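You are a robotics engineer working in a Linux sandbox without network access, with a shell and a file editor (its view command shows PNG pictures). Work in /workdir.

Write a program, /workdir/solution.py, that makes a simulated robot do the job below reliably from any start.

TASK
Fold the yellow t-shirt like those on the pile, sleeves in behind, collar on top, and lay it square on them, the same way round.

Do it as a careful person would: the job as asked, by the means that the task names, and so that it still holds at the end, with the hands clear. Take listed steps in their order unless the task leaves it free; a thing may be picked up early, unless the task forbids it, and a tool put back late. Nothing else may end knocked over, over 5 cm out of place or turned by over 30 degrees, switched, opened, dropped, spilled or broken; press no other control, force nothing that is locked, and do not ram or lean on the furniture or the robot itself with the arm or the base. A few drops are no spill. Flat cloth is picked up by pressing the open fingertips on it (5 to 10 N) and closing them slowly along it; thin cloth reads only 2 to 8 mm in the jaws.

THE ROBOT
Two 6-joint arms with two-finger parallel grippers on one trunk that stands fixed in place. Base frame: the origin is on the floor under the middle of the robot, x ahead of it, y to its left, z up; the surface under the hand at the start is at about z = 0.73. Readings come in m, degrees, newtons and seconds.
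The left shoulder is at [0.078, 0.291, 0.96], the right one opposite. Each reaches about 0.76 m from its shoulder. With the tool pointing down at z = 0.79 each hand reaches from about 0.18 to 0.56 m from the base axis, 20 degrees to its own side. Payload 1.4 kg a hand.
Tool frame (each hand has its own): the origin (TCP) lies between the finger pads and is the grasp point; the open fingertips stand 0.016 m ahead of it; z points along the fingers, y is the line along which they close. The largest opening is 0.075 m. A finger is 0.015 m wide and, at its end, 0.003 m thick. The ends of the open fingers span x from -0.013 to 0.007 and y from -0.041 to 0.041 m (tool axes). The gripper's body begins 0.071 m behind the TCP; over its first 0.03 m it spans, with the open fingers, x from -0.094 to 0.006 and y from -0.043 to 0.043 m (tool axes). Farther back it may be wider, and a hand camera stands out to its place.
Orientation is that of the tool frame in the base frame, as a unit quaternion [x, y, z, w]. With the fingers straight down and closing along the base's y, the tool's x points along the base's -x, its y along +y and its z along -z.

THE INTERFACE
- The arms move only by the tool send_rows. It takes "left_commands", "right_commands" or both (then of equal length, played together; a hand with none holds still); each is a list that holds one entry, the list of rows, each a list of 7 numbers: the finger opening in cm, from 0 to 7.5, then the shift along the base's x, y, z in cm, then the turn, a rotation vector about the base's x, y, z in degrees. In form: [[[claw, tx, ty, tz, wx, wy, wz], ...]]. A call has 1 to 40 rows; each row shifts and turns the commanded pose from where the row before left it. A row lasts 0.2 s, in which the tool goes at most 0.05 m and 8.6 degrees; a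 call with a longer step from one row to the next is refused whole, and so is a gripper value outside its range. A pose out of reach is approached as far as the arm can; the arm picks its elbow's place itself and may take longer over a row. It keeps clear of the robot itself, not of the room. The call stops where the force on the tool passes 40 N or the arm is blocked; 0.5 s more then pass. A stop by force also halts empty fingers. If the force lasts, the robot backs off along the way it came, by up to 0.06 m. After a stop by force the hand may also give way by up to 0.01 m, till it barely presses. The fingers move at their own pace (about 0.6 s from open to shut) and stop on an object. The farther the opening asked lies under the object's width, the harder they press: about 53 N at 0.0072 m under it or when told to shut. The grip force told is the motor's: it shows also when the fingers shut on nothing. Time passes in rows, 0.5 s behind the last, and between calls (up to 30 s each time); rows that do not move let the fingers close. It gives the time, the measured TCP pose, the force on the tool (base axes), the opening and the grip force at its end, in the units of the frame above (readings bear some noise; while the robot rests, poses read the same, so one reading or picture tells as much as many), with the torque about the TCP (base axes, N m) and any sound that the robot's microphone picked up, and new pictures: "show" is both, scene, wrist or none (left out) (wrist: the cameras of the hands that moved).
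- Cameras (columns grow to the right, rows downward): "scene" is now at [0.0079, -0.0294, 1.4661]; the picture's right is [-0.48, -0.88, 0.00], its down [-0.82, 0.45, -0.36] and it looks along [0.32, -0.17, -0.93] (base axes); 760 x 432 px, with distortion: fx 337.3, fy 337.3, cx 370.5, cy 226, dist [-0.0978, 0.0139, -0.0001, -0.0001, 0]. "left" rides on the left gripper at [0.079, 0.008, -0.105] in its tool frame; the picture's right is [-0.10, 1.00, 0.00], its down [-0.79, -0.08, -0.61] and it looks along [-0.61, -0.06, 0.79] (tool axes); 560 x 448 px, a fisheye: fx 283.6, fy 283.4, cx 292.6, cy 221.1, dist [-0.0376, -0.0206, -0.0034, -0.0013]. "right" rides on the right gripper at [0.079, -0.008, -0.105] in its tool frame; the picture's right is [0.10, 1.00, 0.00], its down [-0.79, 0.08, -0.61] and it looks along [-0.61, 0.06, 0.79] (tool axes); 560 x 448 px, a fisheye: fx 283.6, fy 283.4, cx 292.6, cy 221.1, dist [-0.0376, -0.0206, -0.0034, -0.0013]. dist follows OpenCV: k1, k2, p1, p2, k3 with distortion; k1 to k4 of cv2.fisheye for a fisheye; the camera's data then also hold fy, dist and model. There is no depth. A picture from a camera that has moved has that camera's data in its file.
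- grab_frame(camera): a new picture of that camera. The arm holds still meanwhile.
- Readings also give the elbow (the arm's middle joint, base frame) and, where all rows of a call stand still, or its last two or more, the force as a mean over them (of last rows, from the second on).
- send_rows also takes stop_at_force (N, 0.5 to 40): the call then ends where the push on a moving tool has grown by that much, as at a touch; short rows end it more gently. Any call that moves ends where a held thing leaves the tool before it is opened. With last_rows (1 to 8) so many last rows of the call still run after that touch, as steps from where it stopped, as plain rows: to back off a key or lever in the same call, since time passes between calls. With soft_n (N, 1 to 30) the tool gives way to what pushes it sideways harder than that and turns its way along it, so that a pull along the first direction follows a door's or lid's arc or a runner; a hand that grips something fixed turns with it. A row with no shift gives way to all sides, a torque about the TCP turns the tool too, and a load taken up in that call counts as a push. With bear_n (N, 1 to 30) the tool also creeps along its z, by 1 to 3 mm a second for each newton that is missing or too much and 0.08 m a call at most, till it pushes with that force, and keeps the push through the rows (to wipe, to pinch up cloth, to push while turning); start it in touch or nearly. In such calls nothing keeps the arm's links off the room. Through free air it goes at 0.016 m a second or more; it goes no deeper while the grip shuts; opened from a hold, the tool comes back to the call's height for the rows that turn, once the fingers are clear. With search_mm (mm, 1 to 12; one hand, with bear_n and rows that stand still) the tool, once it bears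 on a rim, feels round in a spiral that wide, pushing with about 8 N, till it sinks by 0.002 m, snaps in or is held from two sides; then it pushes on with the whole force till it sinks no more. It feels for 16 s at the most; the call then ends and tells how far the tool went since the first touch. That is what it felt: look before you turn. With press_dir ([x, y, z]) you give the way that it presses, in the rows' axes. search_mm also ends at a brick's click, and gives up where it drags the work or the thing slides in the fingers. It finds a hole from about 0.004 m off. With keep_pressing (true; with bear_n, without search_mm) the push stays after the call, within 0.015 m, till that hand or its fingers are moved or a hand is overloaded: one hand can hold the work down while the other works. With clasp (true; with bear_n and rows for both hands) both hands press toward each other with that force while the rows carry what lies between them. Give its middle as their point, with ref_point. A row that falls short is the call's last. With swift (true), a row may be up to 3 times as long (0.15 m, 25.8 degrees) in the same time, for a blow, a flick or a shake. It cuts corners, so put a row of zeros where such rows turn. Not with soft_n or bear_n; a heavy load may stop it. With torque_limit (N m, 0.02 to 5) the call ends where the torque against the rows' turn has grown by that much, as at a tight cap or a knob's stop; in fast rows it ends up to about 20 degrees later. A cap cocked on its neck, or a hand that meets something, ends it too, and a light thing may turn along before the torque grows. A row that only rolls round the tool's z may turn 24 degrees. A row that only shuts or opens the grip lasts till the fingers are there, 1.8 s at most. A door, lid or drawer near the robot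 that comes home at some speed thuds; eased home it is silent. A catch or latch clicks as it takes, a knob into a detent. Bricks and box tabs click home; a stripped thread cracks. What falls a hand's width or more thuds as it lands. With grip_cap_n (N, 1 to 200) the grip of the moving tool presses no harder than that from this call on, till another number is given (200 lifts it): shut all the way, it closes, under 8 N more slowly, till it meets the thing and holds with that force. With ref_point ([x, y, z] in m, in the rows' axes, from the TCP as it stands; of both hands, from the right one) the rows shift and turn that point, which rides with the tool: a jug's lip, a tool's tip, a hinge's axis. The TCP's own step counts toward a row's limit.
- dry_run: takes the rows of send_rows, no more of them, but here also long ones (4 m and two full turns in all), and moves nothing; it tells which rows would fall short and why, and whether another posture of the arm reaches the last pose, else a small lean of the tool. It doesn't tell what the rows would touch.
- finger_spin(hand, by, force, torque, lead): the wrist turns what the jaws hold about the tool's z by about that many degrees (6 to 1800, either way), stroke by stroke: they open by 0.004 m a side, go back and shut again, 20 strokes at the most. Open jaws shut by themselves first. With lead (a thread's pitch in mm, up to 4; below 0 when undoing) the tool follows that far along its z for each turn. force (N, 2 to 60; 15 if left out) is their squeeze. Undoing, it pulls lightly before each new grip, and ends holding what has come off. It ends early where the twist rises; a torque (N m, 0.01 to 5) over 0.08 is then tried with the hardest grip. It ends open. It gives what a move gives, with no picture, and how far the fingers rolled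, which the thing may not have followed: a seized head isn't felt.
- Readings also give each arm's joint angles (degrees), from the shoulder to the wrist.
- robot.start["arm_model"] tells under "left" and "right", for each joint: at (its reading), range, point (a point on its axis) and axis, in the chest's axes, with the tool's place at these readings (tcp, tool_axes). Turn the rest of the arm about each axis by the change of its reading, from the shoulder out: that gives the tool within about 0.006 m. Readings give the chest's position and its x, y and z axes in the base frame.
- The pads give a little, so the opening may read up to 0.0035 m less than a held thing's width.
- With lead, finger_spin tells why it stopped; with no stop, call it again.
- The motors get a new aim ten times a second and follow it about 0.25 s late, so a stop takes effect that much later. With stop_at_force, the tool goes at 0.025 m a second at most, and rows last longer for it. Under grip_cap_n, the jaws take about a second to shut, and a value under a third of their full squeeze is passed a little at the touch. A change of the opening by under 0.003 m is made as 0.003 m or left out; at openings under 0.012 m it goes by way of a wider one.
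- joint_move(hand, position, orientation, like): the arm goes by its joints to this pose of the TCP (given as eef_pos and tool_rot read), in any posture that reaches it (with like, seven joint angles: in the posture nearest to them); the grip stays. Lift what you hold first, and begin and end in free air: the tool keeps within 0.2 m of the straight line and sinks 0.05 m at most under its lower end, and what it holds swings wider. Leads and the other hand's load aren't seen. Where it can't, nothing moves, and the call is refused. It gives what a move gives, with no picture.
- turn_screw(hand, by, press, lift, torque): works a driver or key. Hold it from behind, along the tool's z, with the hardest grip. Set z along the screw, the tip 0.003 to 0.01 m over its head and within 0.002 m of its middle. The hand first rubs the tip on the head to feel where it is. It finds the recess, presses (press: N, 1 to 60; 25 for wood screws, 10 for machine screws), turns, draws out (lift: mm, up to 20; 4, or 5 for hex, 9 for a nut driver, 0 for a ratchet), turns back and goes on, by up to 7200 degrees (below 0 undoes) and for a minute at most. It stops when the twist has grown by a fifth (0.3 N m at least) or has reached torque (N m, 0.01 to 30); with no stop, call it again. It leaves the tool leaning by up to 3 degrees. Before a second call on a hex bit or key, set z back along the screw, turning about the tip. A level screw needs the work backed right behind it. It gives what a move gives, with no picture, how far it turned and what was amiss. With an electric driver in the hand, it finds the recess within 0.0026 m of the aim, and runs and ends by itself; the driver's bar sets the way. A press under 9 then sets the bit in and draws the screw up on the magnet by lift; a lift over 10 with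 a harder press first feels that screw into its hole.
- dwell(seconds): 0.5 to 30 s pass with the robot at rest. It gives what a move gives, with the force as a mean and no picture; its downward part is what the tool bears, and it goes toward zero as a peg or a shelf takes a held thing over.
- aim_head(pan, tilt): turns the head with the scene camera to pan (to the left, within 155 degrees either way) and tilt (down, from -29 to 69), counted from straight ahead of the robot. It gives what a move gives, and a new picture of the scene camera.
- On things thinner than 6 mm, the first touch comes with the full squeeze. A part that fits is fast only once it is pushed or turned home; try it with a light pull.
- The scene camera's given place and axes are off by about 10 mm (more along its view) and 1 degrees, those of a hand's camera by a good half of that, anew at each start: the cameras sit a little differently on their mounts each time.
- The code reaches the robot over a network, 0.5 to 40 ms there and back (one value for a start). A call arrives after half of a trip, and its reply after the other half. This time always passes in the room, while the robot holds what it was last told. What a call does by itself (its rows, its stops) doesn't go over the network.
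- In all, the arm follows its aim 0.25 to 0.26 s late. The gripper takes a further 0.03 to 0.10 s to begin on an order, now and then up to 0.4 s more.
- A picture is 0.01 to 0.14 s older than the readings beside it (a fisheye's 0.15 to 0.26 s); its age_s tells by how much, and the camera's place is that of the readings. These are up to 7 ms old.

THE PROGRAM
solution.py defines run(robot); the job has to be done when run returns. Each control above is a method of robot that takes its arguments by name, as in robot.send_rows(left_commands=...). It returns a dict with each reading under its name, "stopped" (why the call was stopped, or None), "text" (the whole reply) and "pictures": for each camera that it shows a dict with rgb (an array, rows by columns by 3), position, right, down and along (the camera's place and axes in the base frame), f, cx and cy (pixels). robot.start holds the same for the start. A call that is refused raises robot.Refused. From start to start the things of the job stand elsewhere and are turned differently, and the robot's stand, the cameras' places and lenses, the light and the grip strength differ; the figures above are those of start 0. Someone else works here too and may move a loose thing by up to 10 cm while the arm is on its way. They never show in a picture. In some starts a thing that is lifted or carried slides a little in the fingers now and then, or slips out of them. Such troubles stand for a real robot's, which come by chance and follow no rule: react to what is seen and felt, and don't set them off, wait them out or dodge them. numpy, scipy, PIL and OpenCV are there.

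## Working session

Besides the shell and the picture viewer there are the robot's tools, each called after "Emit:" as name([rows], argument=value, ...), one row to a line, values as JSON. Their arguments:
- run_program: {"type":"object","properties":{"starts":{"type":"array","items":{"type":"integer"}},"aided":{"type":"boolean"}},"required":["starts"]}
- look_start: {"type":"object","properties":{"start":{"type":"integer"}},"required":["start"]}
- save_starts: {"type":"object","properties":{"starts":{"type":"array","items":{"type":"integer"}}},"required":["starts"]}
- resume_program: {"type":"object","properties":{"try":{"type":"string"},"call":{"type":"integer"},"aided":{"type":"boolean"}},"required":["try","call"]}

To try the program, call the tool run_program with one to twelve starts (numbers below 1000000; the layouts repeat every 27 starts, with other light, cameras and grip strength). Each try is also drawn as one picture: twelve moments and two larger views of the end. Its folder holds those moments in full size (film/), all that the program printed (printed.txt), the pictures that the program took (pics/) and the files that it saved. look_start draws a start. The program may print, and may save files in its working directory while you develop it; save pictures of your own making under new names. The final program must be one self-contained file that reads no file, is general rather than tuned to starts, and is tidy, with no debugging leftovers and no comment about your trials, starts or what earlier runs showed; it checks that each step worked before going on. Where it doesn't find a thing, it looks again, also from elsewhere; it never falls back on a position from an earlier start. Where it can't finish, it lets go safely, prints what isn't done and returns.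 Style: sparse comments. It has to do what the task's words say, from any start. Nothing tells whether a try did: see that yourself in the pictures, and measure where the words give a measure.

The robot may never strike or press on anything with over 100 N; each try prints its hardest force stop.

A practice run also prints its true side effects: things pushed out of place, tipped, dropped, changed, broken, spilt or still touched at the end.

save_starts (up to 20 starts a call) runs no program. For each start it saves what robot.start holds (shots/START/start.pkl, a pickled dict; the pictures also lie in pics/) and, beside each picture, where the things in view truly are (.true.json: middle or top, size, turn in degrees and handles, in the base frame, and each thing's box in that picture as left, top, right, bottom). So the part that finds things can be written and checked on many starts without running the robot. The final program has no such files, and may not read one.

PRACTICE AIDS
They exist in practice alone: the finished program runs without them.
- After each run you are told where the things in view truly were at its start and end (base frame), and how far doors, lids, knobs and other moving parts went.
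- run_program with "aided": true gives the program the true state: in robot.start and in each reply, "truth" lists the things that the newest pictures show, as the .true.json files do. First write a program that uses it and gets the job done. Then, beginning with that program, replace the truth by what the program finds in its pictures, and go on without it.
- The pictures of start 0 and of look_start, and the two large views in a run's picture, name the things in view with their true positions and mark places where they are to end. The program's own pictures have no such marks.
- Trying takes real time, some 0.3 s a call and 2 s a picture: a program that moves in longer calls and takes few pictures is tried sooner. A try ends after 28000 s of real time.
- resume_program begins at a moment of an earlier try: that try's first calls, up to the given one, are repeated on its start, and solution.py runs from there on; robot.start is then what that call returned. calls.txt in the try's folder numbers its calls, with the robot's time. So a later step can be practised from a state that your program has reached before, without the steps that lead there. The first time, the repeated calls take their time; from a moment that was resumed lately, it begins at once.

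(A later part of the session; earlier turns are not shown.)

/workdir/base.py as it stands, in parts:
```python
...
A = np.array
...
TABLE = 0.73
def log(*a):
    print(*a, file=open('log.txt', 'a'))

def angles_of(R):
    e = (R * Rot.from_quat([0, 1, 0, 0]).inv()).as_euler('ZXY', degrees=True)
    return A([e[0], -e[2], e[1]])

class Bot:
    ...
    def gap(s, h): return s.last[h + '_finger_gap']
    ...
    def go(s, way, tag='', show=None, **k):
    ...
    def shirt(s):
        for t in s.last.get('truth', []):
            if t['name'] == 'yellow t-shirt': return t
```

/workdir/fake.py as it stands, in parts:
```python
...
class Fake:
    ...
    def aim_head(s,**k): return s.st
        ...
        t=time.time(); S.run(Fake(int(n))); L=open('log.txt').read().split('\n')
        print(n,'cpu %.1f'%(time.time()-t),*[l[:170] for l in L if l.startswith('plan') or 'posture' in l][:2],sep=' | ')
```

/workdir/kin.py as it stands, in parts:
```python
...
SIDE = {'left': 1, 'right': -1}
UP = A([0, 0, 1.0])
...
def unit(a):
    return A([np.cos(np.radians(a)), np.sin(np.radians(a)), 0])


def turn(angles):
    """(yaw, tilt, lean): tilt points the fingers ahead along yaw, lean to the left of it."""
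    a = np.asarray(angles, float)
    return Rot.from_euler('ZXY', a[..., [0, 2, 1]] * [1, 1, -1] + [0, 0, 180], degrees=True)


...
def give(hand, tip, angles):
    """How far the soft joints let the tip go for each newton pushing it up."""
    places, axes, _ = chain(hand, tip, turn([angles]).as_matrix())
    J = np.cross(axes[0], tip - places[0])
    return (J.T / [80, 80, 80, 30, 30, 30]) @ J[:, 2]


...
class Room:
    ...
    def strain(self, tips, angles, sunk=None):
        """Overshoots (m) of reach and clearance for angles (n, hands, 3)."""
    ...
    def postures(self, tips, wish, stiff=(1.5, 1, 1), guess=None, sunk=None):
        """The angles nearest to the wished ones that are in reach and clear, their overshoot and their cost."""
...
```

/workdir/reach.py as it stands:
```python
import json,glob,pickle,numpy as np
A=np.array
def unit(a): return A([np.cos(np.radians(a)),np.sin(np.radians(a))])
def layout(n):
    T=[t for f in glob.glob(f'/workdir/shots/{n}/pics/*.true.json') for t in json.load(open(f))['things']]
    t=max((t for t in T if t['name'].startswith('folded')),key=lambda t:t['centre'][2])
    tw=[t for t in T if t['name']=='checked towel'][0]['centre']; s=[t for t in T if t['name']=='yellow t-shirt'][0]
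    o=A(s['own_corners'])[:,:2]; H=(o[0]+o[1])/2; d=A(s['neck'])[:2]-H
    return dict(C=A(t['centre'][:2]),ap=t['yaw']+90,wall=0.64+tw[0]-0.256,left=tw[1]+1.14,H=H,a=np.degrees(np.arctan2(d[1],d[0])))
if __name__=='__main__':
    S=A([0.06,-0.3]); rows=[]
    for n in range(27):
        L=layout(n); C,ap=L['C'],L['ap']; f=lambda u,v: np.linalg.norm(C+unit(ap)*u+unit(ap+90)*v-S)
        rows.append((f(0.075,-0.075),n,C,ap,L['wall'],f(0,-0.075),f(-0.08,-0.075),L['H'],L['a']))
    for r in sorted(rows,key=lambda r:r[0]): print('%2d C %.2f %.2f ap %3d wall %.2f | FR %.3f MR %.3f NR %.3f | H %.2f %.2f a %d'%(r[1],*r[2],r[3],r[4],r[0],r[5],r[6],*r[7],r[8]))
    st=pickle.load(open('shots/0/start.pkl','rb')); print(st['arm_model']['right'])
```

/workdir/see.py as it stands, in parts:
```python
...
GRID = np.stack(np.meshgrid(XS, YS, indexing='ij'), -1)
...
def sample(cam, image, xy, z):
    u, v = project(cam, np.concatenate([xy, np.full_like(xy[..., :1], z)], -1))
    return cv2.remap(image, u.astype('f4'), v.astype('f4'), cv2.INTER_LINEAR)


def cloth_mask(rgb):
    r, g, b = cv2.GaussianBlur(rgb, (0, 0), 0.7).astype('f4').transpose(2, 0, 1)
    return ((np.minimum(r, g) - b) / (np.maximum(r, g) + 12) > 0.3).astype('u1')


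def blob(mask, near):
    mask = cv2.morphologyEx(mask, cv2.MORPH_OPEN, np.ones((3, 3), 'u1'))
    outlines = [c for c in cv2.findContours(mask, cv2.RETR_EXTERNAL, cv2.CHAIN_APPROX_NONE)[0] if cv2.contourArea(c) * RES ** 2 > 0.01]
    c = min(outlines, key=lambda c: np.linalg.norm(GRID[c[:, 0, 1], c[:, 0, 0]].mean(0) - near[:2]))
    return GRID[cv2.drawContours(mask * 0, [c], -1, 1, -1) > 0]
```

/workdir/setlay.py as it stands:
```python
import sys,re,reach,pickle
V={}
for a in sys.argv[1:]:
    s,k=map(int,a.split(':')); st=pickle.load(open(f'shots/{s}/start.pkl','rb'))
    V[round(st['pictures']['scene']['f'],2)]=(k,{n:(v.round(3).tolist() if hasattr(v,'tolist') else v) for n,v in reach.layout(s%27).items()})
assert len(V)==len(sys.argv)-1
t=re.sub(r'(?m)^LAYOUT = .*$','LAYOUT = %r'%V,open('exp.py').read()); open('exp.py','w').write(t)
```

View /workdir/v/a.png

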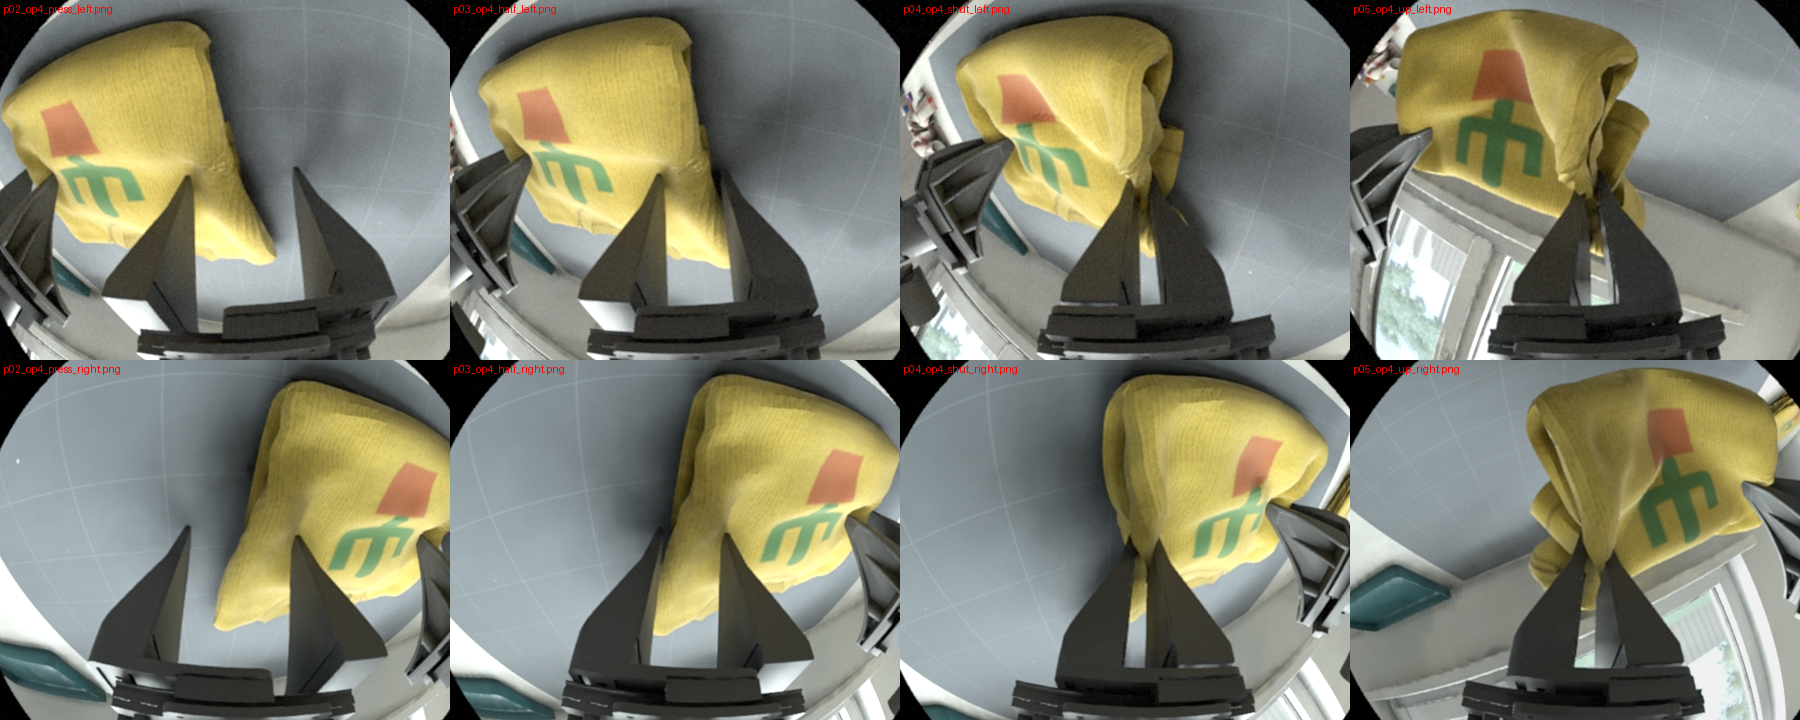

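```bash
cd /workdir && cat > t2.py <<'E'
import numpy as np,time
exec(open('base.py').read()); exec(open('kin.py').read())
def other(h): return 'left' if h == 'right' else 'right'
for wall,xn,xf in ((0.64,0.24,0.55),(0.64,0.25,0.565),(0.69,0.27,0.59)):
  room=Room(wall,0.7,(A([3,3,0.73]),0)); room.margin=0.012
  for a in (-10,0,10):
    print('wall',wall,xn,xf,'a',a)
    for z,st in ((0,(1.5,1,30)),(0.145,(1.5,.5,.5))):
        msg='  z%.2f'%z
        for y in (-0.15,-0.08,0,0.08,0.15,0.22):
            d=np.tan(np.radians(a))*(xf-xn)/2
            tips={'left':A([xn,y-d,TABLE+z]),'right':A([xf,y+d,TABLE+z])}; w={'left':(a,-10,0),'right':(a,30,0)}
            sunk={h:-give(h,tips[h],w[h])*8 for h in tips} if z==0 else None
            g,bad,c=room.postures(tips,w,st,sunk=sunk)
            msg+=' |%4d %d n%3d%4d%4d f%3d%3d%4d'%(c,bad*1000,g['left'][0]-a,*g['left'][1:],g['right'][0]-a,*g['right'][1:])
        print(msg)
E
python3 t2.py
```

```text
wall 0.64 0.24 0.55 a -10
  z0.00 | 926 0 n 24 -15   0 f 12 35   0 | 796 0 n 22 -15   0 f 12 35   0 | 645 0 n 20 -14   0 f 11 34   0 | 510 0 n 14 -14   0 f 14 33   0 | 999 0 n  7 -14   0 f 26 43   0 |17324 16 n  0 -15   0 f 51 50   0
  z0.14 |   5 0 n  0  -5  -4 f  0 30  -1 |   0 0 n  0 -10   0 f  0 30   0 |   0 0 n  0 -10   0 f  0 30   0 |  17 0 n  0 -10   0 f  0 38   8 |  67 0 n  0  -9   0 f  0 42  19 | 174 0 n  0 -10   0 f  1 46  33
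wall 0.64 0.24 0.55 a 0
  z0.00 |1442 0 n 33 -13   0 f  8 35   0 |2625 5 n  0 -12   0 f -3 33   0 |2169 4 n -4 -13   0 f -8 33   0 |1099 0 n 24 -14   0 f 18 35   0 |2355 3 n  9 -15   0 f 35 44   0 |36654 25 n  0 -14   0 f 45 53   0
  z0.14 |  11 0 n  0  -9  -9 f  0 29   0 |   0 0 n  0  -9  -2 f  0 29   1 |   0 0 n  0 -10   0 f  0 32   1 |  28 0 n  0  -7  -1 f  0 36  13 |  88 0 n  0  -6  -3 f  0 43  21 | 212 0 n  0  -9   0 f  1 53  33
wall 0.64 0.24 0.55 a 10
  z0.00 | 989 0 n 28 -11   0 f  3 35   0 | 997 0 n 28 -11   0 f  1 34   0 |1242 3 n  9 -14   0 f-15 33   0 |1551 0 n 29 -11   0 f 21 38   0 |8698 11 n 19 -13   0 f 33 47   0 |67747 34 n  7 -15   0 f 37 57   0
  z0.14 |  13 0 n  0  -7  -9 f  0 29   0 |   6 0 n  0  -8  -5 f  0 29   3 |   7 0 n  0  -8  -1 f  0 31   7 |  82 0 n  0 -19  -3 f  0 34  23 | 121 0 n  0  -8  -9 f  1 47  23 | 273 0 n  0  -6  -3 f  1 60  34
wall 0.64 0.25 0.565 a -10
  z0.00 |1223 1 n 23 -26   0 f 16 40   0 | 827 0 n-23  -7   0 f-10 41   0 | 722 0 n 18 -10   0 f 15 38   0 | 486 0 n 13  -9   0 f 13 37   0 |1754 2 n  0 -10   0 f 34 44   0 |26657 21 n  0 -10   0 f 52 51   0
  z0.14 |  14 0 n  0  -4  -5 f  0 37   0 |   6 0 n  0 -10   0 f  0 37   1 |   7 0 n  0 -10   0 f  0 37  -1 |  30 0 n  0 -10   0 f  0 35  14 |  83 0 n  0 -10   0 f  0 43  22 | 204 0 n  0  -9   0 f  2 48  35
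wall 0.64 0.25 0.565 a 0
  z0.00 |3320 1 n-52   4   0 f  0 40   0 |1539 1 n-35  -6   0 f  0 39   0 |1327 0 n 29  -8   0 f 15 38   0 |1060 0 n 25  -9   0 f 15 38   0 |5264 8 n  1  -9   0 f 37 46   0 |51426 30 n  0 -10   0 f 44 55   0
  z0.14 |  20 0 n  0  -3  -7 f  0 37   1 |  72 1 n  0  -8  -3 f  0 35   2 |  41 0 n  0   5   0 f  0 39   0 |  39 0 n  0  -5   0 f  0 38  14 | 118 0 n  0 -10   0 f  0 41  28 | 251 0 n  0 -10   0 f  2 56  35
wall 0.64 0.25 0.565 a 10
  z0.00 | 929 1 n 25  -6   0 f -8 39   0 | 901 1 n 17  -8   0 f-18 39   0 |1052 0 n 29  -5   0 f  2 38   0 |1515 1 n 30  -4   0 f 16 41   0 |15913 16 n 18  -8   0 f 32 50   0 |89009 38 n  5 -10   0 f 36 59   0
  z0.14 |  58 0 n  0  -3 -12 f  0 39  12 |  62 1 n  1  -7  -9 f  0 37   4 |  32 0 n  0  -6 -12 f  0 38   4 |  91 0 n  1 -18 -13 f  0 40  18 | 168 0 n  0  -6  -1 f  0 44  33 | 331 0 n  0  -8  -2 f  2 62  38
wall 0.69 0.27 0.59 a -10
  z0.00 |  19 0 n  0  -5   0 f  0 34   0 |   6 0 n  0 -10   0 f  0 33   0 |   5 0 n  0 -10   0 f  1 32   0 | 342 0 n  2  -2   0 f 14 41   0 |6242 9 n  0 -10   0 f 42 46   0 |49344 29 n -1 -16   0 f 51 55   0
  z0.14 |  12 0 n  0  -3  -7 f  0 30  -2 |   0 0 n  0 -10   0 f  0 30   0 |   7 0 n  0 -10   0 f  0 36   4 |  43 0 n  0  -9  -1 f  0 41  14 | 114 0 n  0 -10   0 f  1 48  23 | 265 0 n  0 -10   0 f  1 49  41
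wall 0.69 0.27 0.59 a 0
  z0.00 |  86 0 n  6  -1   0 f  0 33   0 |   3 0 n  0 -10   0 f  0 32   0 |  52 0 n  0  -5   0 f  5 33   0 | 809 0 n  3   0   0 f 24 42   0 |16164 17 n  0  -2   0 f 38 50   0 |84111 37 n  0   0   0 f 43 58   0
  z0.14 |  18 0 n  0  -5 -11 f  0 29   0 |   9 0 n  0 -11  -1 f  0 27   7 |  22 0 n  0 -13   0 f  0 33  12 |  65 0 n  0  -6  -4 f  0 41  19 | 141 0 n  0  -7  -4 f  1 51  25 | 339 0 n  0 -10   0 f  1 57  43
wall 0.69 0.27 0.59 a 10
  z0.00 | 540 0 n 21  -6   0 f  0 33   0 |   3 0 n  0  -9   0 f  0 32   0 | 128 0 n  0  -2   0 f  8 35   0 |2341 5 n 11   1   0 f 25 45   0 |34817 25 n  7   0   0 f 32 53   0 |133358 45 n  3  -9   0 f 35 61   0
  z0.14 |  32 0 n  0 -11 -15 f  0 30   2 |  26 0 n  0  -5  -2 f  0 31  13 |  43 0 n  0  -5  -7 f  0 36  15 | 141 0 n  0 -21 -12 f  0 41  26 | 214 0 n  0   0   0 f  2 51  32 | 500 0 n  0  -9  -1 f  5 69  46
```

```bash
cd /workdir && sed -i "s/sunk={h:-give(h,tips\[h\],w\[h\])\*8 for h in tips} if z==0 else None/sunk={h:-give(h,tips[h],w[h])*8*(h=='left')+UP*0.012*(h=='right') for h in tips}/; s/for z,st in ((0,(1.5,1,30)),(0.145,(1.5,.5,.5))):/for z,st in ((0,(1.5,1,30)),):/; s/for y in (-0.15,-0.08,0,0.08,0.15,0.22)/for y in (-0.22,-0.15,-0.08,0,0.08,0.12)/; s/room.margin=0.012/room.margin=0.016/; s/(0.69,0.27,0.59))/(0.64,0.235,0.53),(0.69,0.24,0.545),(0.69,0.27,0.59),(0.74,0.32,0.64))/" t2.py && python3 t2.py | grep -v "^wall" | cut -c8-
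```

```text
 |1787 0 n 39 -14   0 f  0 37   0 | 117 0 n  7 -14   0 f  3 36   0 |  37 0 n  1 -14   0 f  1 36   0 |  26 0 n  0 -15   0 f  0 35   0 |  56 0 n  0 -15   0 f  3 37   0 | 625 0 n 10 -14   0 f 19 39   0
 |1833 0 n 38 -23   0 f  0 36   0 | 309 0 n 14 -15   0 f  4 35   0 | 148 0 n  9 -14   0 f  3 35   0 |  34 0 n  2 -14   0 f  1 34   0 | 326 0 n -3 -14   0 f 14 35   0 |1245 0 n 20 -15   0 f 24 41   0
 |1677 0 n 36 -27   0 f  0 36   0 | 282 0 n 14 -14   0 f  0 35   0 | 169 0 n 10 -14   0 f  0 34   0 |  94 0 n  7 -15   0 f  2 33   0 |1034 0 n 20 -13   0 f 20 38   0 |2073 2 n 22 -14   0 f 29 44   0
 |2091 0 n 41  -8   0 f -3 41   0 | 584 2 n  0  -8   0 f  0 40   0 | 113 0 n -3 -10   0 f -2 40   0 |  52 0 n -1 -10   0 f  0 39   0 | 133 0 n  0 -10   0 f  9 38   0 | 657 0 n  9  -9   0 f 20 42   0
 |2253 0 n 43 -15   0 f  1 40   0 | 543 0 n 18  -9   0 f -7 40   0 | 203 1 n  2  -9   0 f  4 39   0 |  37 0 n  0  -9   0 f  0 38   0 | 671 1 n-16 -10   0 f 14 38   0 |1319 0 n 15 -10   0 f 28 43   0
 |2036 0 n 40 -23   0 f -3 40   0 | 334 0 n 15  -9   0 f  0 39   0 | 227 0 n 11  -9   0 f  3 39   0 | 167 0 n  9 -10   0 f  4 38   0 |1105 0 n 25  -6   0 f 14 41   0 |4659 7 n 22  -7   0 f 30 46   0
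 |1732 0 n 38 -16   0 f  0 31   0 | 350 2 n  7 -15   0 f -3 32   0 |  68 0 n -1 -17   0 f -1 30   0 |  47 0 n -1 -17   0 f -3 31   0 | 442 1 n-15 -16   0 f  8 31   0 |1267 1 n-23 -15   0 f 21 35   0
 |1735 0 n 38 -19   0 f  0 31   0 | 422 2 n 10 -16   0 f -3 30   0 | 141 1 n  2 -16   0 f  0 29   0 |  26 0 n  0 -16   0 f  0 28   0 | 663 0 n 17 -17   0 f 15 33   0 |1235 0 n 24 -17   0 f 21 38   0
 |1606 0 n 36 -22   0 f  0 31   0 | 194 0 n 12 -17   0 f  0 30   0 |  83 0 n  6 -17   0 f  0 29   0 |  54 0 n  4 -17   0 f  0 28   0 | 768 0 n 13 -19   0 f 20 34   0 |1622 0 n 23 -30   0 f 24 40   0
 |1779 0 n 39 -14   0 f  0 30   0 |  77 0 n  7 -14   0 f  0 30   0 |  12 0 n  0 -15   0 f  0 30   0 |  12 0 n  0 -15   0 f  0 30   0 |  50 0 n  0 -15   0 f  3 36   0 | 646 0 n 10 -14   0 f 20 38   0
 |1812 0 n 39 -22   0 f  0 29   0 | 159 0 n 11 -15   0 f  0 30   0 |   9 0 n  0 -14   0 f  0 30   0 |   9 0 n  0 -14   0 f  0 30   0 | 302 0 n -2 -14   0 f 14 34   0 |1216 0 n 20 -18   0 f 23 40   0
 |1655 0 n 36 -26   0 f  0 30   0 | 202 0 n 12 -14   0 f  0 30   0 |  12 0 n  0 -15   0 f  0 30   0 |  18 0 n  0 -15   0 f  0 27   0 |1035 0 n 21 -13   0 f 20 37   0 |1828 1 n 26 -13   0 f 27 43   0
 |2562 0 n 46 -16   0 f  0 34   0 |  19 0 n  0  -5   0 f  0 34   0 |   6 0 n  0 -10   0 f  0 33   0 |   5 0 n  0 -10   0 f  1 32   0 | 357 0 n  1  -5   0 f 15 41   0 |1593 2 n  0 -10   0 f 32 44   0
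 |2449 0 n 45 -26   0 f  0 33   0 |  86 0 n  6  -1   0 f  0 33   0 |   3 0 n  0 -10   0 f  0 32   0 |   9 0 n  0 -10   0 f  0 34   0 | 521 0 n  1   0   0 f 18 43   0 |4950 8 n  2  -4   0 f 34 46   0
 |2192 0 n 41 -31   0 f  0 33   0 | 540 0 n 21  -6   0 f  0 33   0 |   3 0 n  0 -10   0 f  0 32   0 |  82 0 n  3  -3   0 f  5 35   0 |2244 5 n  9   0   0 f 25 45   0 |14650 16 n  9   0   0 f 29 49   0
 | 619 0 n  0  24   0 f  0 34   0 | 108 0 n  2   3   0 f  0 34   0 |  10 0 n  0 -10   0 f  0 34   0 | 317 0 n  0  -2   0 f 14 41   0 |6002 9 n  0 -10   0 f 37 46   0 |20434 19 n  0 -10   0 f 41 50   0
 |1338 0 n-21  30   0 f  0 33   0 | 256 0 n  0  11   0 f  0 35   0 | 101 0 n  3  -1   0 f  5 34   0 | 596 0 n  2   3   0 f 19 42   0 |14211 16 n  1   1   0 f 31 49   0 |37848 26 n  1  -1   0 f 34 53   0
 |2188 0 n-25  43   0 f  0 38   0 |1575 0 n 36 -19   0 f  0 33   0 | 749 0 n 21 -20   0 f 11 36   0 |1489 4 n  1  15   0 f 15 44   0 |29190 23 n-11  18   0 f 25 52   0 |64194 33 n  3  11   0 f 26 56   0
```

```bash
cd /workdir && cat > exp.py <<'E'

def other(h): return 'left' if h == 'right' else 'right'

def route(b, stops, stiff=(1.5, 1, 1), guess=None):
    """stops: (tips, wish, options)"""
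    way = []
    for tips, wish, k in stops:
        k = dict(k); claw = k.pop('claw', None)
        guess, bad, _ = b.room.postures(tips, wish, stiff, guess)
        if bad > 0.003: log('      posture', {h: (tips[h].round(3).tolist(), guess[h].round().tolist()) for h in tips}, 'bad %.3f' % bad, b.room.strain(tips, A([[guess[h] for h in tips]])).argmax())
        way.append({**{h: (tips[h], turn(guess[h]), claw) for h in tips}, **k})
    return way

def pinch(b, P, ang, opening, tag, force=8):
    off = {h: (b.cmd[h][0] - b.pose(h)[0]) * [0.6, 0.6, 0] for h in P}
    todo = list(P)
    for attempt in range(3):
        touch = {h: P[h] + off[h] + UP * 0.004 + turn(ang[h]).apply([-0.004 * attempt, 0, 0]) * [1, 1, 0] for h in todo}
        deep = {h: touch[h] - give(h, P[h], ang[h]) * (force + 3 * attempt) for h in todo}
        n = int((opening - 1.3) / 0.45)
        way = [{**{h: (touch[h], turn(ang[h])) for h in todo}, 'n': 2}, {**{h: (deep[h],) for h in todo}, 'n': 2}]
        way += [{h: (deep[h] - UP * 0.0015 * (j % 2 == 0), None, opening - (opening - 1.3) * (j + 1) / n) for h in todo} for j in range(n)]
        way += [{h: (deep[h] - UP * 0.003, None, 0) for h in todo}]
        b.go(way, tag + ' shut')
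        todo = [h for h in todo if b.gap(h) < 0.0022]
        if not todo: break
        b.go([{**{h: (deep[h], None, opening) for h in todo}, 'n': 3}, {**{h: (touch[h] + UP * 0.015,) for h in todo}, 'n': 2}], tag + ' again')

def release(b, out, tag, y=0.3):
    now = {h: angles_of(b.cmd[h][1]) for h in SIDE}; P = {h: b.cmd[h][0] + out * 0.008 for h in SIDE}
    way = [{**{h: (P[h] + UP * 0.002, None, 3.0) for h in SIDE}, 'n': 3}]
    way += route(b, [({h: P[h] + UP * 0.035 for h in SIDE}, now, dict(n=2)), ({h: P[h] + [0, 0.1 * SIDE[h], 0.08] for h in SIDE}, now, {})], guess=now)
    b.go(way + [{h: (A([0.28, y * SIDE[h], 0.96]), turn((0, 0, 0))) for h in SIDE}], tag + ' park', show='scene')
    t = b.shirt(); log('   ', t['corners'], t['own_corners'], t['neck'], t['top_z'])

def fit_pose(model, seen):
    m, p = A(model), A(seen)[:, :2]; zm = (m - m.mean(0)) @ [1, 1j]; zp = (p - p.mean(0)) @ [1, 1j]
    a = np.degrees(np.angle((zp * zm.conj()).sum())); c = m.mean(0)
    return A([*p.mean(0), TABLE]) - unit(a) * c[0] - unit(a + 90) * c[1], a

def points(b, near, z=0.735):
    c = b.last['pictures']['scene']
    P = blob(sample(c, cloth_mask(c['rgb']), GRID, z), near) + b.off
    return np.c_[P, np.full(len(P), TABLE)]

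def vee(p, a, w, tilt=28, lean=0, **k):
    return ({h: p + unit(a + 90) * w * SIDE[h] for h in SIDE}, {h: (a - 90 * SIDE[h], tilt, lean * SIDE[h]) for h in SIDE}, k)

U = {'far': 0.348, 'near': 0.025}
V = {'far': 0.092, 'near': 0.087}
TILT = {'far': 32, 'near': -8}

def set_grips(b, H, a, s):
    x = (H + unit(a + 90) * s * 0.09)[0]; c = unit(a)[0]
    U['near'] = float(np.clip((0.238 - x) / c, 0.025, 0.06)); U['far'] = float(np.clip((b.room.wall - 0.085 - x) / c, 0.33, 0.35))

def line(H, a, far, s, v, z, slack=0.0):
    role = {far: 'far', other(far): 'near'}
    tips = {h: H + unit(a) * (U[r] + (slack if r == 'far' else -slack)) + unit(a + 90) * s * (V[r] + v) + UP * z for h, r in role.items()}
    return tips, {h: (a, TILT[r], 0) for h, r in role.items()}

def line_grip(b, H, a, far, s):
    set_grips(b, H, a, s); P, wish = line(H, a, far, s, 0, 0); near = other(far)
    return (P, *b.room.postures(P, wish, (1.5, 1, 30), sunk={near: -give(near, P[near], wish[near]) * 8, far: UP * 0.012}))

def plan(b, H, a):
    best = []; M = H + unit(a) * 0.19; C, ap = b.room.pile
    for s in (1, -1):
        y = s * max(s * M[1] + 0.015, 0.0)
        if s > 0: y = max(M[1] + 0.015, min(y, C[1] - 0.29))
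        shift = abs(y - M[1]); room = np.degrees((shift - 0.015) / 0.17)
        a1 = a - np.clip(a, -room, room); H1 = M + A([np.clip(0.405 - M[0], 0, 0.25 * shift), y - M[1], 0]) - unit(a1) * 0.19
        c1, f1 = min((line_grip(b, H, a, f, s)[3] + b.room.postures(*line(H1, a1, f, s, 0, 0.012))[2], f) for f in SIDE)
        c2, f2 = min((line_grip(b, H1, a1, f, -s)[3], f) for f in SIDE)
        best.append((c1 + c2 + 500 * shift, s, y, a1, f1, f2, H1))
    best.sort(key=lambda t: t[0]); log('plan', [(int(t[0]), t[1], round(float(t[2]), 3), int(t[3]), *t[4:6]) for t in best])
    return best[0][1:]

def side(b, H0, a0, H, a, s, far, tag, top):
    P, ang, bad, _ = line_grip(b, H0, a0, far, s); near = other(far)
    if bad > 0.003: log('      pinch posture bad', bad)
    def aside(h, d, z): return P[h] + [0, d * SIDE[h], z]
    b.go(route(b, [({h: aside(h, 0.11, 0.075) for h in P}, ang, dict(claw=4.0)), ({far: aside(far, 0.04, 0.04), near: aside(near, 0.11, 0.075)}, ang, {})], (1.5, 1, 3), ang) + [{far: (aside(far, 0, 0.02), turn(ang[far]))}], tag + 'f over', show='wrist')
    pinch(b, {far: P[far]}, ang, 4.0, tag + 'f')
    b.go([{far: (aside(far, 0, 0.014),), near: (aside(near, 0.07, 0.05),), 'n': 2}, {near: (aside(near, 0.025, 0.028), turn(ang[near]))}, {near: (aside(near, 0, 0.02),)}], tag + 'n over', show='wrist')
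    pinch(b, {near: P[near]}, ang, 4.0, tag + 'n')
    p0 = line(H0, a0, far, s, 0, 0, 0.002)[0]
    tips, wish = line(H, a, far, s, -top, top, 0.002)
    def at(v, z, **k): return (*line(H, a, far, s, v, z, 0.002), k)
    def rise(f, **k): return ({h: p0[h] + (tips[h] - p0[h]) * [f ** 1.3, f ** 1.3, f] for h in p0}, wish, k)
    b.go(route(b, [rise(0.2, n=3), rise(0.45, step=0.025), rise(0.7, step=0.025), rise(1, step=0.025),
                   at(-top + 0.012, top - 0.004, step=0.015), at(-top + 0.035, top - 0.022, step=0.02), at(-0.075, 0.085, step=0.02), at(-0.035, 0.045, step=0.02), at(-0.008, 0.02, step=0.015), at(0, 0.012, step=0.015)], guess=ang), tag + ' down')
    release(b, unit(a + 90) * s, tag)

def strip(b):
    t = b.shirt(); o = t['own_corners']
    H0, a0 = fit_pose([(0, 0.1505), (0, -0.1505), (0.385, 0)], [o[0], o[1], t['neck']])
    b.off = np.zeros(2); P = points(b, H0 + unit(a0) * 0.2) - H0; u, v = P @ unit(a0), P @ unit(a0 + 90)
    b.off = (unit(a0) * (0.397 - np.percentile(u, 99.9)) - unit(a0 + 90) * (v.max() + v.min()) / 2)[:2]; log('off', b.off)
    s, y, a, f1, f2, H = plan(b, H0, a0)
    side(b, H0, a0, H, a, s, f1, 'op1', 0.15)
    t = b.shirt(); o = t['own_corners']
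    H, a = fit_pose([(0, -s * 0.1505), (0.305, -s * 0.23), (0.385, 0)], [o[(1 + s) // 2], o[2 if s > 0 else 3], t['neck']])
    side(b, H, a, H + unit(a + 90) * -s * 0.008, a, -s, f2, 'op2', 0.145)
    return a

def measure(b, a, rows, z=0.745):
    """Neck-based frame; middle and width of the cloth at these distances from the neck."""
    N = A([*b.shirt()['neck'][:2], TABLE]); P = points(b, N - unit(a) * 0.1, z) - N
    u, v = P @ unit(a), P @ unit(a + 90); out = []
    for r in rows:
        w = v[abs(u + r) < 0.01]
        out.append((N - unit(a) * r + unit(a + 90) * (w.max() + w.min()) / 2, w.max() - w.min()) if len(w) else (N - unit(a) * r, 0))
    b.length = -np.percentile(u, 0.5); log('measure', [round(float(o[1]), 3) for o in out], round(b.length, 3))
    return out

def tuck(b, G, a, w, path, tag):
    e = unit(a); P, wish, _ = vee(G, a, w); ang = b.room.postures(P, wish, (1.5, 1, 30))[0]
    b.go(route(b, [({h: P[h] + [0, 0.07 * SIDE[h], 0.1] for h in P}, ang, dict(claw=4.0))], guess=ang) + [{h: (P[h] + UP * 0.03, turn(ang[h])) for h in P}], tag + ' over', show='wrist')
    pinch(b, P, ang, 4.0, tag)
    least = (0.222 + abs(w * e[1]) - G[0]) / e[0]
    b.go(route(b, [vee(G + e * max(u, least) + UP * z, a, w, step=0.02, n=3 if i == 0 else 1) for i, (u, z) in enumerate(path)], guess=ang), tag + ' down')
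    release(b, -e, tag, 0.35)

def halve(b, a, k):
    r = [0.125, 0.105][k]
    (G1, w1), (G3, w3) = measure(b, a, [0.385 - r, 0.05])
    d = G3 - G1; a = np.degrees(np.arctan2(d[1], d[0])); f = r + 0.005
    tuck(b, G1, a, w1 / 2 - 0.022, [(0.003, 0.03), (0.3 * f, 0.72 * r), (0.65 * f, r), (f, r + 0.008), (f - 0.02, r - 0.01), (f - r + 0.03, 0.05), (f - r, 0.02)], 'op3a')
    (G2, w2), = measure(b, a, [0.195]); d = np.clip(b.length - 0.195, 0.03, 0.12)
    tuck(b, G2, a, min(w2 / 2 - 0.022, 0.07), [(-0.003, 0.03), (-0.4 * d, 0.7 * d + 0.015), (-d, d + 0.015), (-1.6 * d, 0.7 * d + 0.015), (-2 * d + 0.005, 0.025)], 'op3')
    return a

def gather(b, E, a, tag, depth=0.035, margin=0.016, force=3, leans=(15, 33), tilt=10):
    """The inner finger comes down depth inside the side edge points E, the outer one sweeps in along the mat."""
    g0 = depth + margin
    def pose(h, g, press=0.0, z=0.0):
        lean = np.interp(g, [0.015, g0], leans[::-1]); out = unit(a + 90) * SIDE[h]; ang = (a, tilt, -lean * SIDE[h])
        p = E[h] + out * (g / 2 * np.cos(np.radians(lean)) - depth) + UP * (0.003 + z + g / 2 * np.sin(np.radians(lean)))
        return p + off[h] - give(h, p, ang) * press, turn(ang), g * 100
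    off = {h: 0 for h in E}
    b.go([{h: (pose(h, g0, 0, 0.11)[0] + [0, 0.05 * SIDE[h], 0], *pose(h, g0)[1:]) for h in E}, {h: pose(h, g0, 0, 0.03) for h in E}], tag + ' over', show='wrist')
    off = {h: (b.cmd[h][0] - b.pose(h)[0]) * [0.6, 0.6, 0] for h in E}
    b.go([{**{h: pose(h, g0) for h in E}, 'n': 3}, {**{h: pose(h, g0, force) for h in E}, 'n': 2}], tag + ' press', show='wrist')
    G = np.linspace(g0, 0.016, int((g0 - 0.016) / 0.004) + 1)[1:]
    if not b.go([{h: pose(h, g, force) for h in E} for g in G] + [{h: (*pose(h, 0.01, force)[:2], 0) for h in E}], tag + ' shut'):
        b.go([{h: (b.cmd[h][0], None, 0) for h in E}], tag + ' shut2')

def away(b):
    now = {h: angles_of(b.cmd[h][1]) for h in SIDE}
    b.go(route(b, [({h: b.cmd[h][0] + UP * 0.04 + [-0.01, -0.1 * (h == 'right'), 0] for h in SIDE}, now, {})]) + [{'right': (A([0.3, -0.2, 0.96]), turn((0, 0, 0))), 'left': (A([0.22, min(0.57, b.room.left - 0.1), 1.0]), turn((45, 0, 0)))}], 'away', show='scene')
    t = b.shirt(); log('   ', t['corners'], t['own_corners'], t['neck'], t['top_z'])

def free(b, hands, ap):
    out = {h: unit(ap + 90) * SIDE[h] for h in hands}; now = {h: angles_of(b.cmd[h][1]) for h in hands}
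    b.go([{**{h: (b.cmd[h][0] + out[h] * 0.012, None, 3.0) for h in hands}, 'n': 3}] + route(b, [({h: b.cmd[h][0] + out[h] * 0.045 + UP * 0.005 for h in hands}, now, dict(n=3)), ({h: b.cmd[h][0] + out[h] * 0.05 + UP * 0.05 for h in hands}, now, {})]), 'op4 free')

def stack(b, a, back, up=40, depth=0.038):
    (G, w), = measure(b, a, [back]); e, n = unit(a), unit(a + 90)
    gather(b, {h: G + n * SIDE[h] * w / 2 for h in SIDE}, a, 'op4', depth)
    w = w / 2 - depth + 0.006
    def two(p, aa, tilt, **kk): return ({h: p + unit(aa + 90) * w * SIDE[h] for h in SIDE}, {h: (aa, tilt, -30 * SIDE[h]) for h in SIDE}, kk)
    C, ap = b.room.pile; e2 = unit(ap); S = (2, 0.7, 0.5); L = b.length - back; end = L - b.length / 2 - 0.005
    d = (C + e2 * end - unit(ap + 90) * w - A([0.06, -0.3, 0])) * [1, 1, 0]; short = d * max(0, 1 - 0.735 / np.linalg.norm(d)); log('short', short)
    def on(u, z, tilt, **kk): return two(C - short + e2 * u + UP * (0.041 + z), ap, tilt, **kk)
    u0 = -0.1 + 0.45 * L
    top = G - e * 0.02 + UP * (L + 0.065); there = C - short + e2 * u0 + UP * (L + 0.065)
    b.go(route(b, [two(G + UP * 0.04, a, 18, n=3), two(G - e * 0.01 + UP * 0.1, a, up - 5, step=0.025), two(top, a, up, step=0.025)], S), 'op4 up', show='wrist')
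    b.go(route(b, [two(top + (there - top) * f, a + (ap - a) * f, up, step=0.025) for f in (0.33, 0.66, 1)], S), 'op4 there', show='wrist')
    b.go(route(b, [on(u0, L - 0.015, up, step=0.015), on((end + u0) / 2, L * 0.6, up, step=0.015), on(end - 0.005, 0.035, up - 10, step=0.02), on(end, 0.014, 20, step=0.015)], S), 'op4 down', show='wrist')
    if short.any():
        free(b, ['right'], ap)
        b.go([{'right': (b.cmd['right'][0] + A([-0.05, -0.2, 0.06]),)}], 'op4 short', show='scene')
        b.go(route(b, [({'left': b.cmd['left'][0] + short * f + UP * z}, {'left': angles_of(b.cmd['left'][1])}, dict(step=0.012)) for f, z in ((0.3, 0.015), (1, 0))]), 'op4 drag')
        free(b, ['left'], ap)
    else: free(b, SIDE, ap)
    away(b)

def tow(b, a, height, depth=0.038):
    (M, w), = measure(b, a, [0.095]); C, ap = b.room.pile; beta = 90
    for i in range(6):
        g = A([np.clip(w / 2 / np.tan(np.radians(beta)), -0.06, 0.055), w / 2 - depth]); rho = 0.15
        G0, G1 = (c + unit(t) * g[0] + unit(t + 90) * g[1] for c, t in ((M, a), (C, ap)))
        q0, q1 = G0 - unit(a + beta) * rho, G1 - unit(ap + beta) * rho
        beta = np.degrees(np.arctan2(*(q1 - q0)[1::-1])) - (a + ap) / 2
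    log('tow', beta, g)
    gather(b, {'left': G0 + unit(a + 90) * depth}, a, 'op4', depth)
    stops = []; D = np.linalg.norm(q1 - q0)
    for f in np.linspace(0, 1, 9):
        t = a + (ap - a) * f; q = q0 + (q1 - q0) * f - unit((a + ap) / 2 + beta + 90) * np.radians(ap - a) * D * f * (1 - f) / 2
        z = np.interp(f, [0, 0.3, 0.85, 1], [0.03, height, height, 0.041 + 0.014])
        stops.append(({'left': q + unit(t + beta) * rho + UP * z}, {'left': (t, 10, -33)}, dict(step=0.02, n=2)))
    way = route(b, stops, (2, 0.7, 0.5))
    b.go(way[:4], 'op4 up', show='both'); b.go(way[4:7], 'op4 there', show='both'); b.go(way[7:], 'op4 down', show='both')
    free(b, ['left'], ap); away(b)

LAYOUT = {}
def run(robot):
    b = Bot(robot); k, L = LAYOUT[round(robot.start['pictures']['scene']['f'], 2)]
    b.room = Room(L['wall'], L['left'], (A([*L['C'], TABLE]), L['ap']))
    robot.aim_head(pan=0, tilt=69)
    b.go([{h: (A([0.28, 0.35 * SIDE[h], 0.96]), turn((0, 0, 0))) for h in SIDE}], 'start', show='scene')
    a = halve(b, strip(b), k % 10); k //= 10
    if k < 4: stack(b, a, *[(0.055, 40), (0.075, 40), (0.095, 40), (0.075, 25)][k])
    else: tow(b, a, [0.085, 0.12][k - 4])
E
python3 reach.py | cut -c1-100 | head -27
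python3 setlay.py 10:0 3:11 19:40 8:51 16:20 7:30 20:41 5:1 9:50 18:10 14:21 21:31 && cat base.py kin.py see.py exp.py > solution.py && sed -i "s/if l.startswith('plan') or 'posture' in l\]\[:2\]/if l.startswith('plan') or 'posture' in l or l.startswith('tow')][:4]/" fake.py && python3 fake.py 10 3 19 8 16 7 20 5 9 18 14 21
```

```text
 5 C 0.36 0.28 ap -13 wall 0.69 | FR 0.607 MR 0.582 NR 0.566 | H 0.18 -0.13 a 2
 4 C 0.35 0.29 ap   8 wall 0.64 | FR 0.647 MR 0.597 NR 0.551 | H 0.20 -0.08 a -2
16 C 0.32 0.32 ap   8 wall 0.69 | FR 0.656 MR 0.610 NR 0.569 | H 0.26 -0.02 a -3
20 C 0.32 0.34 ap  11 wall 0.64 | FR 0.671 MR 0.623 NR 0.579 | H 0.20 -0.03 a -4
21 C 0.38 0.27 ap  27 wall 0.64 | FR 0.676 MR 0.609 NR 0.539 | H 0.20 -0.08 a -11
14 C 0.38 0.39 ap -25 wall 0.69 | FR 0.691 MR 0.687 NR 0.692 | H 0.18 -0.06 a 1
23 C 0.40 0.34 ap  -2 wall 0.64 | FR 0.691 MR 0.652 NR 0.617 | H 0.22 -0.08 a 4
 3 C 0.38 0.35 ap   5 wall 0.64 | FR 0.702 MR 0.657 NR 0.615 | H 0.20 -0.07 a 1
11 C 0.42 0.31 ap  15 wall 0.69 | FR 0.721 MR 0.662 NR 0.602 | H 0.18 -0.06 a 2
13 C 0.39 0.43 ap -31 wall 0.69 | FR 0.726 MR 0.732 NR 0.746 | H 0.18 -0.04 a 0
26 C 0.27 0.43 ap   7 wall 0.64 | FR 0.727 MR 0.691 NR 0.660 | H 0.20 -0.01 a 0
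 7 C 0.51 0.32 ap -14 wall 0.74 | FR 0.730 MR 0.696 NR 0.667 | H 0.29 -0.10 a 6
18 C 0.35 0.38 ap  16 wall 0.69 | FR 0.734 MR 0.681 NR 0.629 | H 0.26 -0.01 a 1
 1 C 0.50 0.36 ap -27 wall 0.74 | FR 0.735 MR 0.722 NR 0.716 | H 0.27 -0.05 a -10
10 C 0.39 0.41 ap  -6 wall 0.64 | FR 0.742 MR 0.712 NR 0.687 | H 0.21 -0.02 a -1
25 C 0.33 0.46 ap -12 wall 0.64 | FR 0.751 MR 0.736 NR 0.729 | H 0.19 -0.00 a 9
 9 C 0.53 0.25 ap  16 wall 0.69 | FR 0.751 MR 0.684 NR 0.615 | H 0.25 -0.13 a 8
19 C 0.47 0.35 ap   6 wall 0.64 | FR 0.764 MR 0.712 NR 0.662 | H 0.20 0.00 a 2
 8 C 0.39 0.38 ap  23 wall 0.64 | FR 0.772 MR 0.710 NR 0.648 | H 0.22 0.02 a 1
 2 C 0.35 0.45 ap   7 wall 0.69 | FR 0.777 MR 0.736 NR 0.699 | H 0.23 -0.02 a 11
22 C 0.51 0.27 ap  32 wall 0.74 | FR 0.781 MR 0.708 NR 0.631 | H 0.29 -0.11 a -4
 0 C 0.48 0.36 ap  16 wall 0.64 | FR 0.796 MR 0.735 NR 0.673 | H 0.21 -0.02 a -2
15 C 0.36 0.47 ap   2 wall 0.74 | FR 0.800 MR 0.764 NR 0.733 | H 0.26 0.09 a 0
 6 C 0.41 0.45 ap   6 wall 0.64 | FR 0.808 MR 0.763 NR 0.722 | H 0.18 0.03 a -1
12 C 0.41 0.51 ap -20 wall 0.64 | FR 0.817 MR 0.808 NR 0.807 | H 0.20 0.04 a 2
17 C 0.49 0.47 ap -10 wall 0.74 | FR 0.843 MR 0.813 NR 0.788 | H 0.27 0.06 a 3
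24 C 0.55 0.47 ap   2 wall 0.69 | FR 0.899 MR 0.852 NR 0.806 | H 0.22 0.09 a -8
10 | cpu 17.5 | plan [(408, -1, -0.035, -1, 'right', 'right'), (445, 1, 0.0, 0, 'left', 'right')]
3 | cpu 11.9 | plan [(327, 1, 0.0, 0, 'left', 'right'), (570, -1, -0.076, 1, 'right', 'left')] |       posture {'left': ([0.374, -0.088, 0.835], [-89.0, 14.0, 24.0]), 'right': ([0.375, -0.044, 0.835], [91.0, 14.0, 20.0])} bad 0.003 20
19 | cpu 15.5 | plan [(312, 1, 0.024, 2, 'left', 'left'), (463, -1, -0.006, 2, 'right', 'left')] | tow 91.22955325665706 [-0.00343434  0.12201157]
8 | cpu 14.6 | plan [(379, -1, -0.0, 0, 'right', 'left'), (392, 1, 0.041, 1, 'left', 'left')] | tow 96.43313067271234 [-0.01795426  0.1212346 ]
16 | cpu 16.0 | plan [(61, -1, -0.049, -3, 'right', 'left'), (62, 1, 0.0, 0, 'left', 'right')]
7 | cpu 13.7 | plan [(110, 1, 0.0, 0, 'left', 'right'), (2249, -1, -0.089, 6, 'right', 'left')] |       posture {'left': ([0.499, -0.095, 0.855], [-82.0, 35.0, 4.0]), 'right': ([0.495, -0.051, 0.855], [89.0, 16.0, -59.0])} bad 0.006 20 |       posture {'left': ([0.544, -0.09, 0.863], [-79.0, 39.0, 10.0]), 'right': ([0.54, -0.046, 0.863], [82.0, 11.0, -66.0])} bad 0.004 20
20 | cpu 13.6 | plan [(299, -1, -0.063, -4, 'right', 'right'), (379, 1, 0.0, 0, 'right', 'right')] |       posture {'left': ([0.41, -0.083, 0.843], [-91.0, 24.0, -7.0]), 'right': ([0.418, -0.04, 0.843], [80.0, 6.0, -42.0])} bad 0.003 20 | tow 111.94833946023103 [-0.06        0.11360655]
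5 | cpu 12.3 | plan [(255, 1, -0.006, 0, 'right', 'right'), (1941, -1, -0.137, 2, 'right', 'right')]
9 | cpu 12.9 | plan [(43, 1, -0.04, 0, 'left', 'right'), (2243, -1, -0.116, 8, 'right', 'left')] |       posture {'left': ([0.418, -0.128, 0.82], [-76.0, 22.0, 30.0]), 'right': ([0.412, -0.084, 0.82], [96.0, 16.0, 21.0])} bad 0.004 20 | tow 79.26539799192125 [0.03040435 0.1223795 ]
18 | cpu 13.9 | plan [(38, 1, 0.007, 1, 'left', 'right'), (43, -1, -0.023, 1, 'right', 'left')]
14 | cpu 12.8 | plan [(111, 1, 0.0, 0, 'left', 'right'), (259, -1, -0.071, 1, 'right', 'right')]
21 | cpu 13.1 | plan [(471, 1, -0.025, 0, 'right', 'right'), (1677, -1, -0.131, -11, 'right', 'right')]
```

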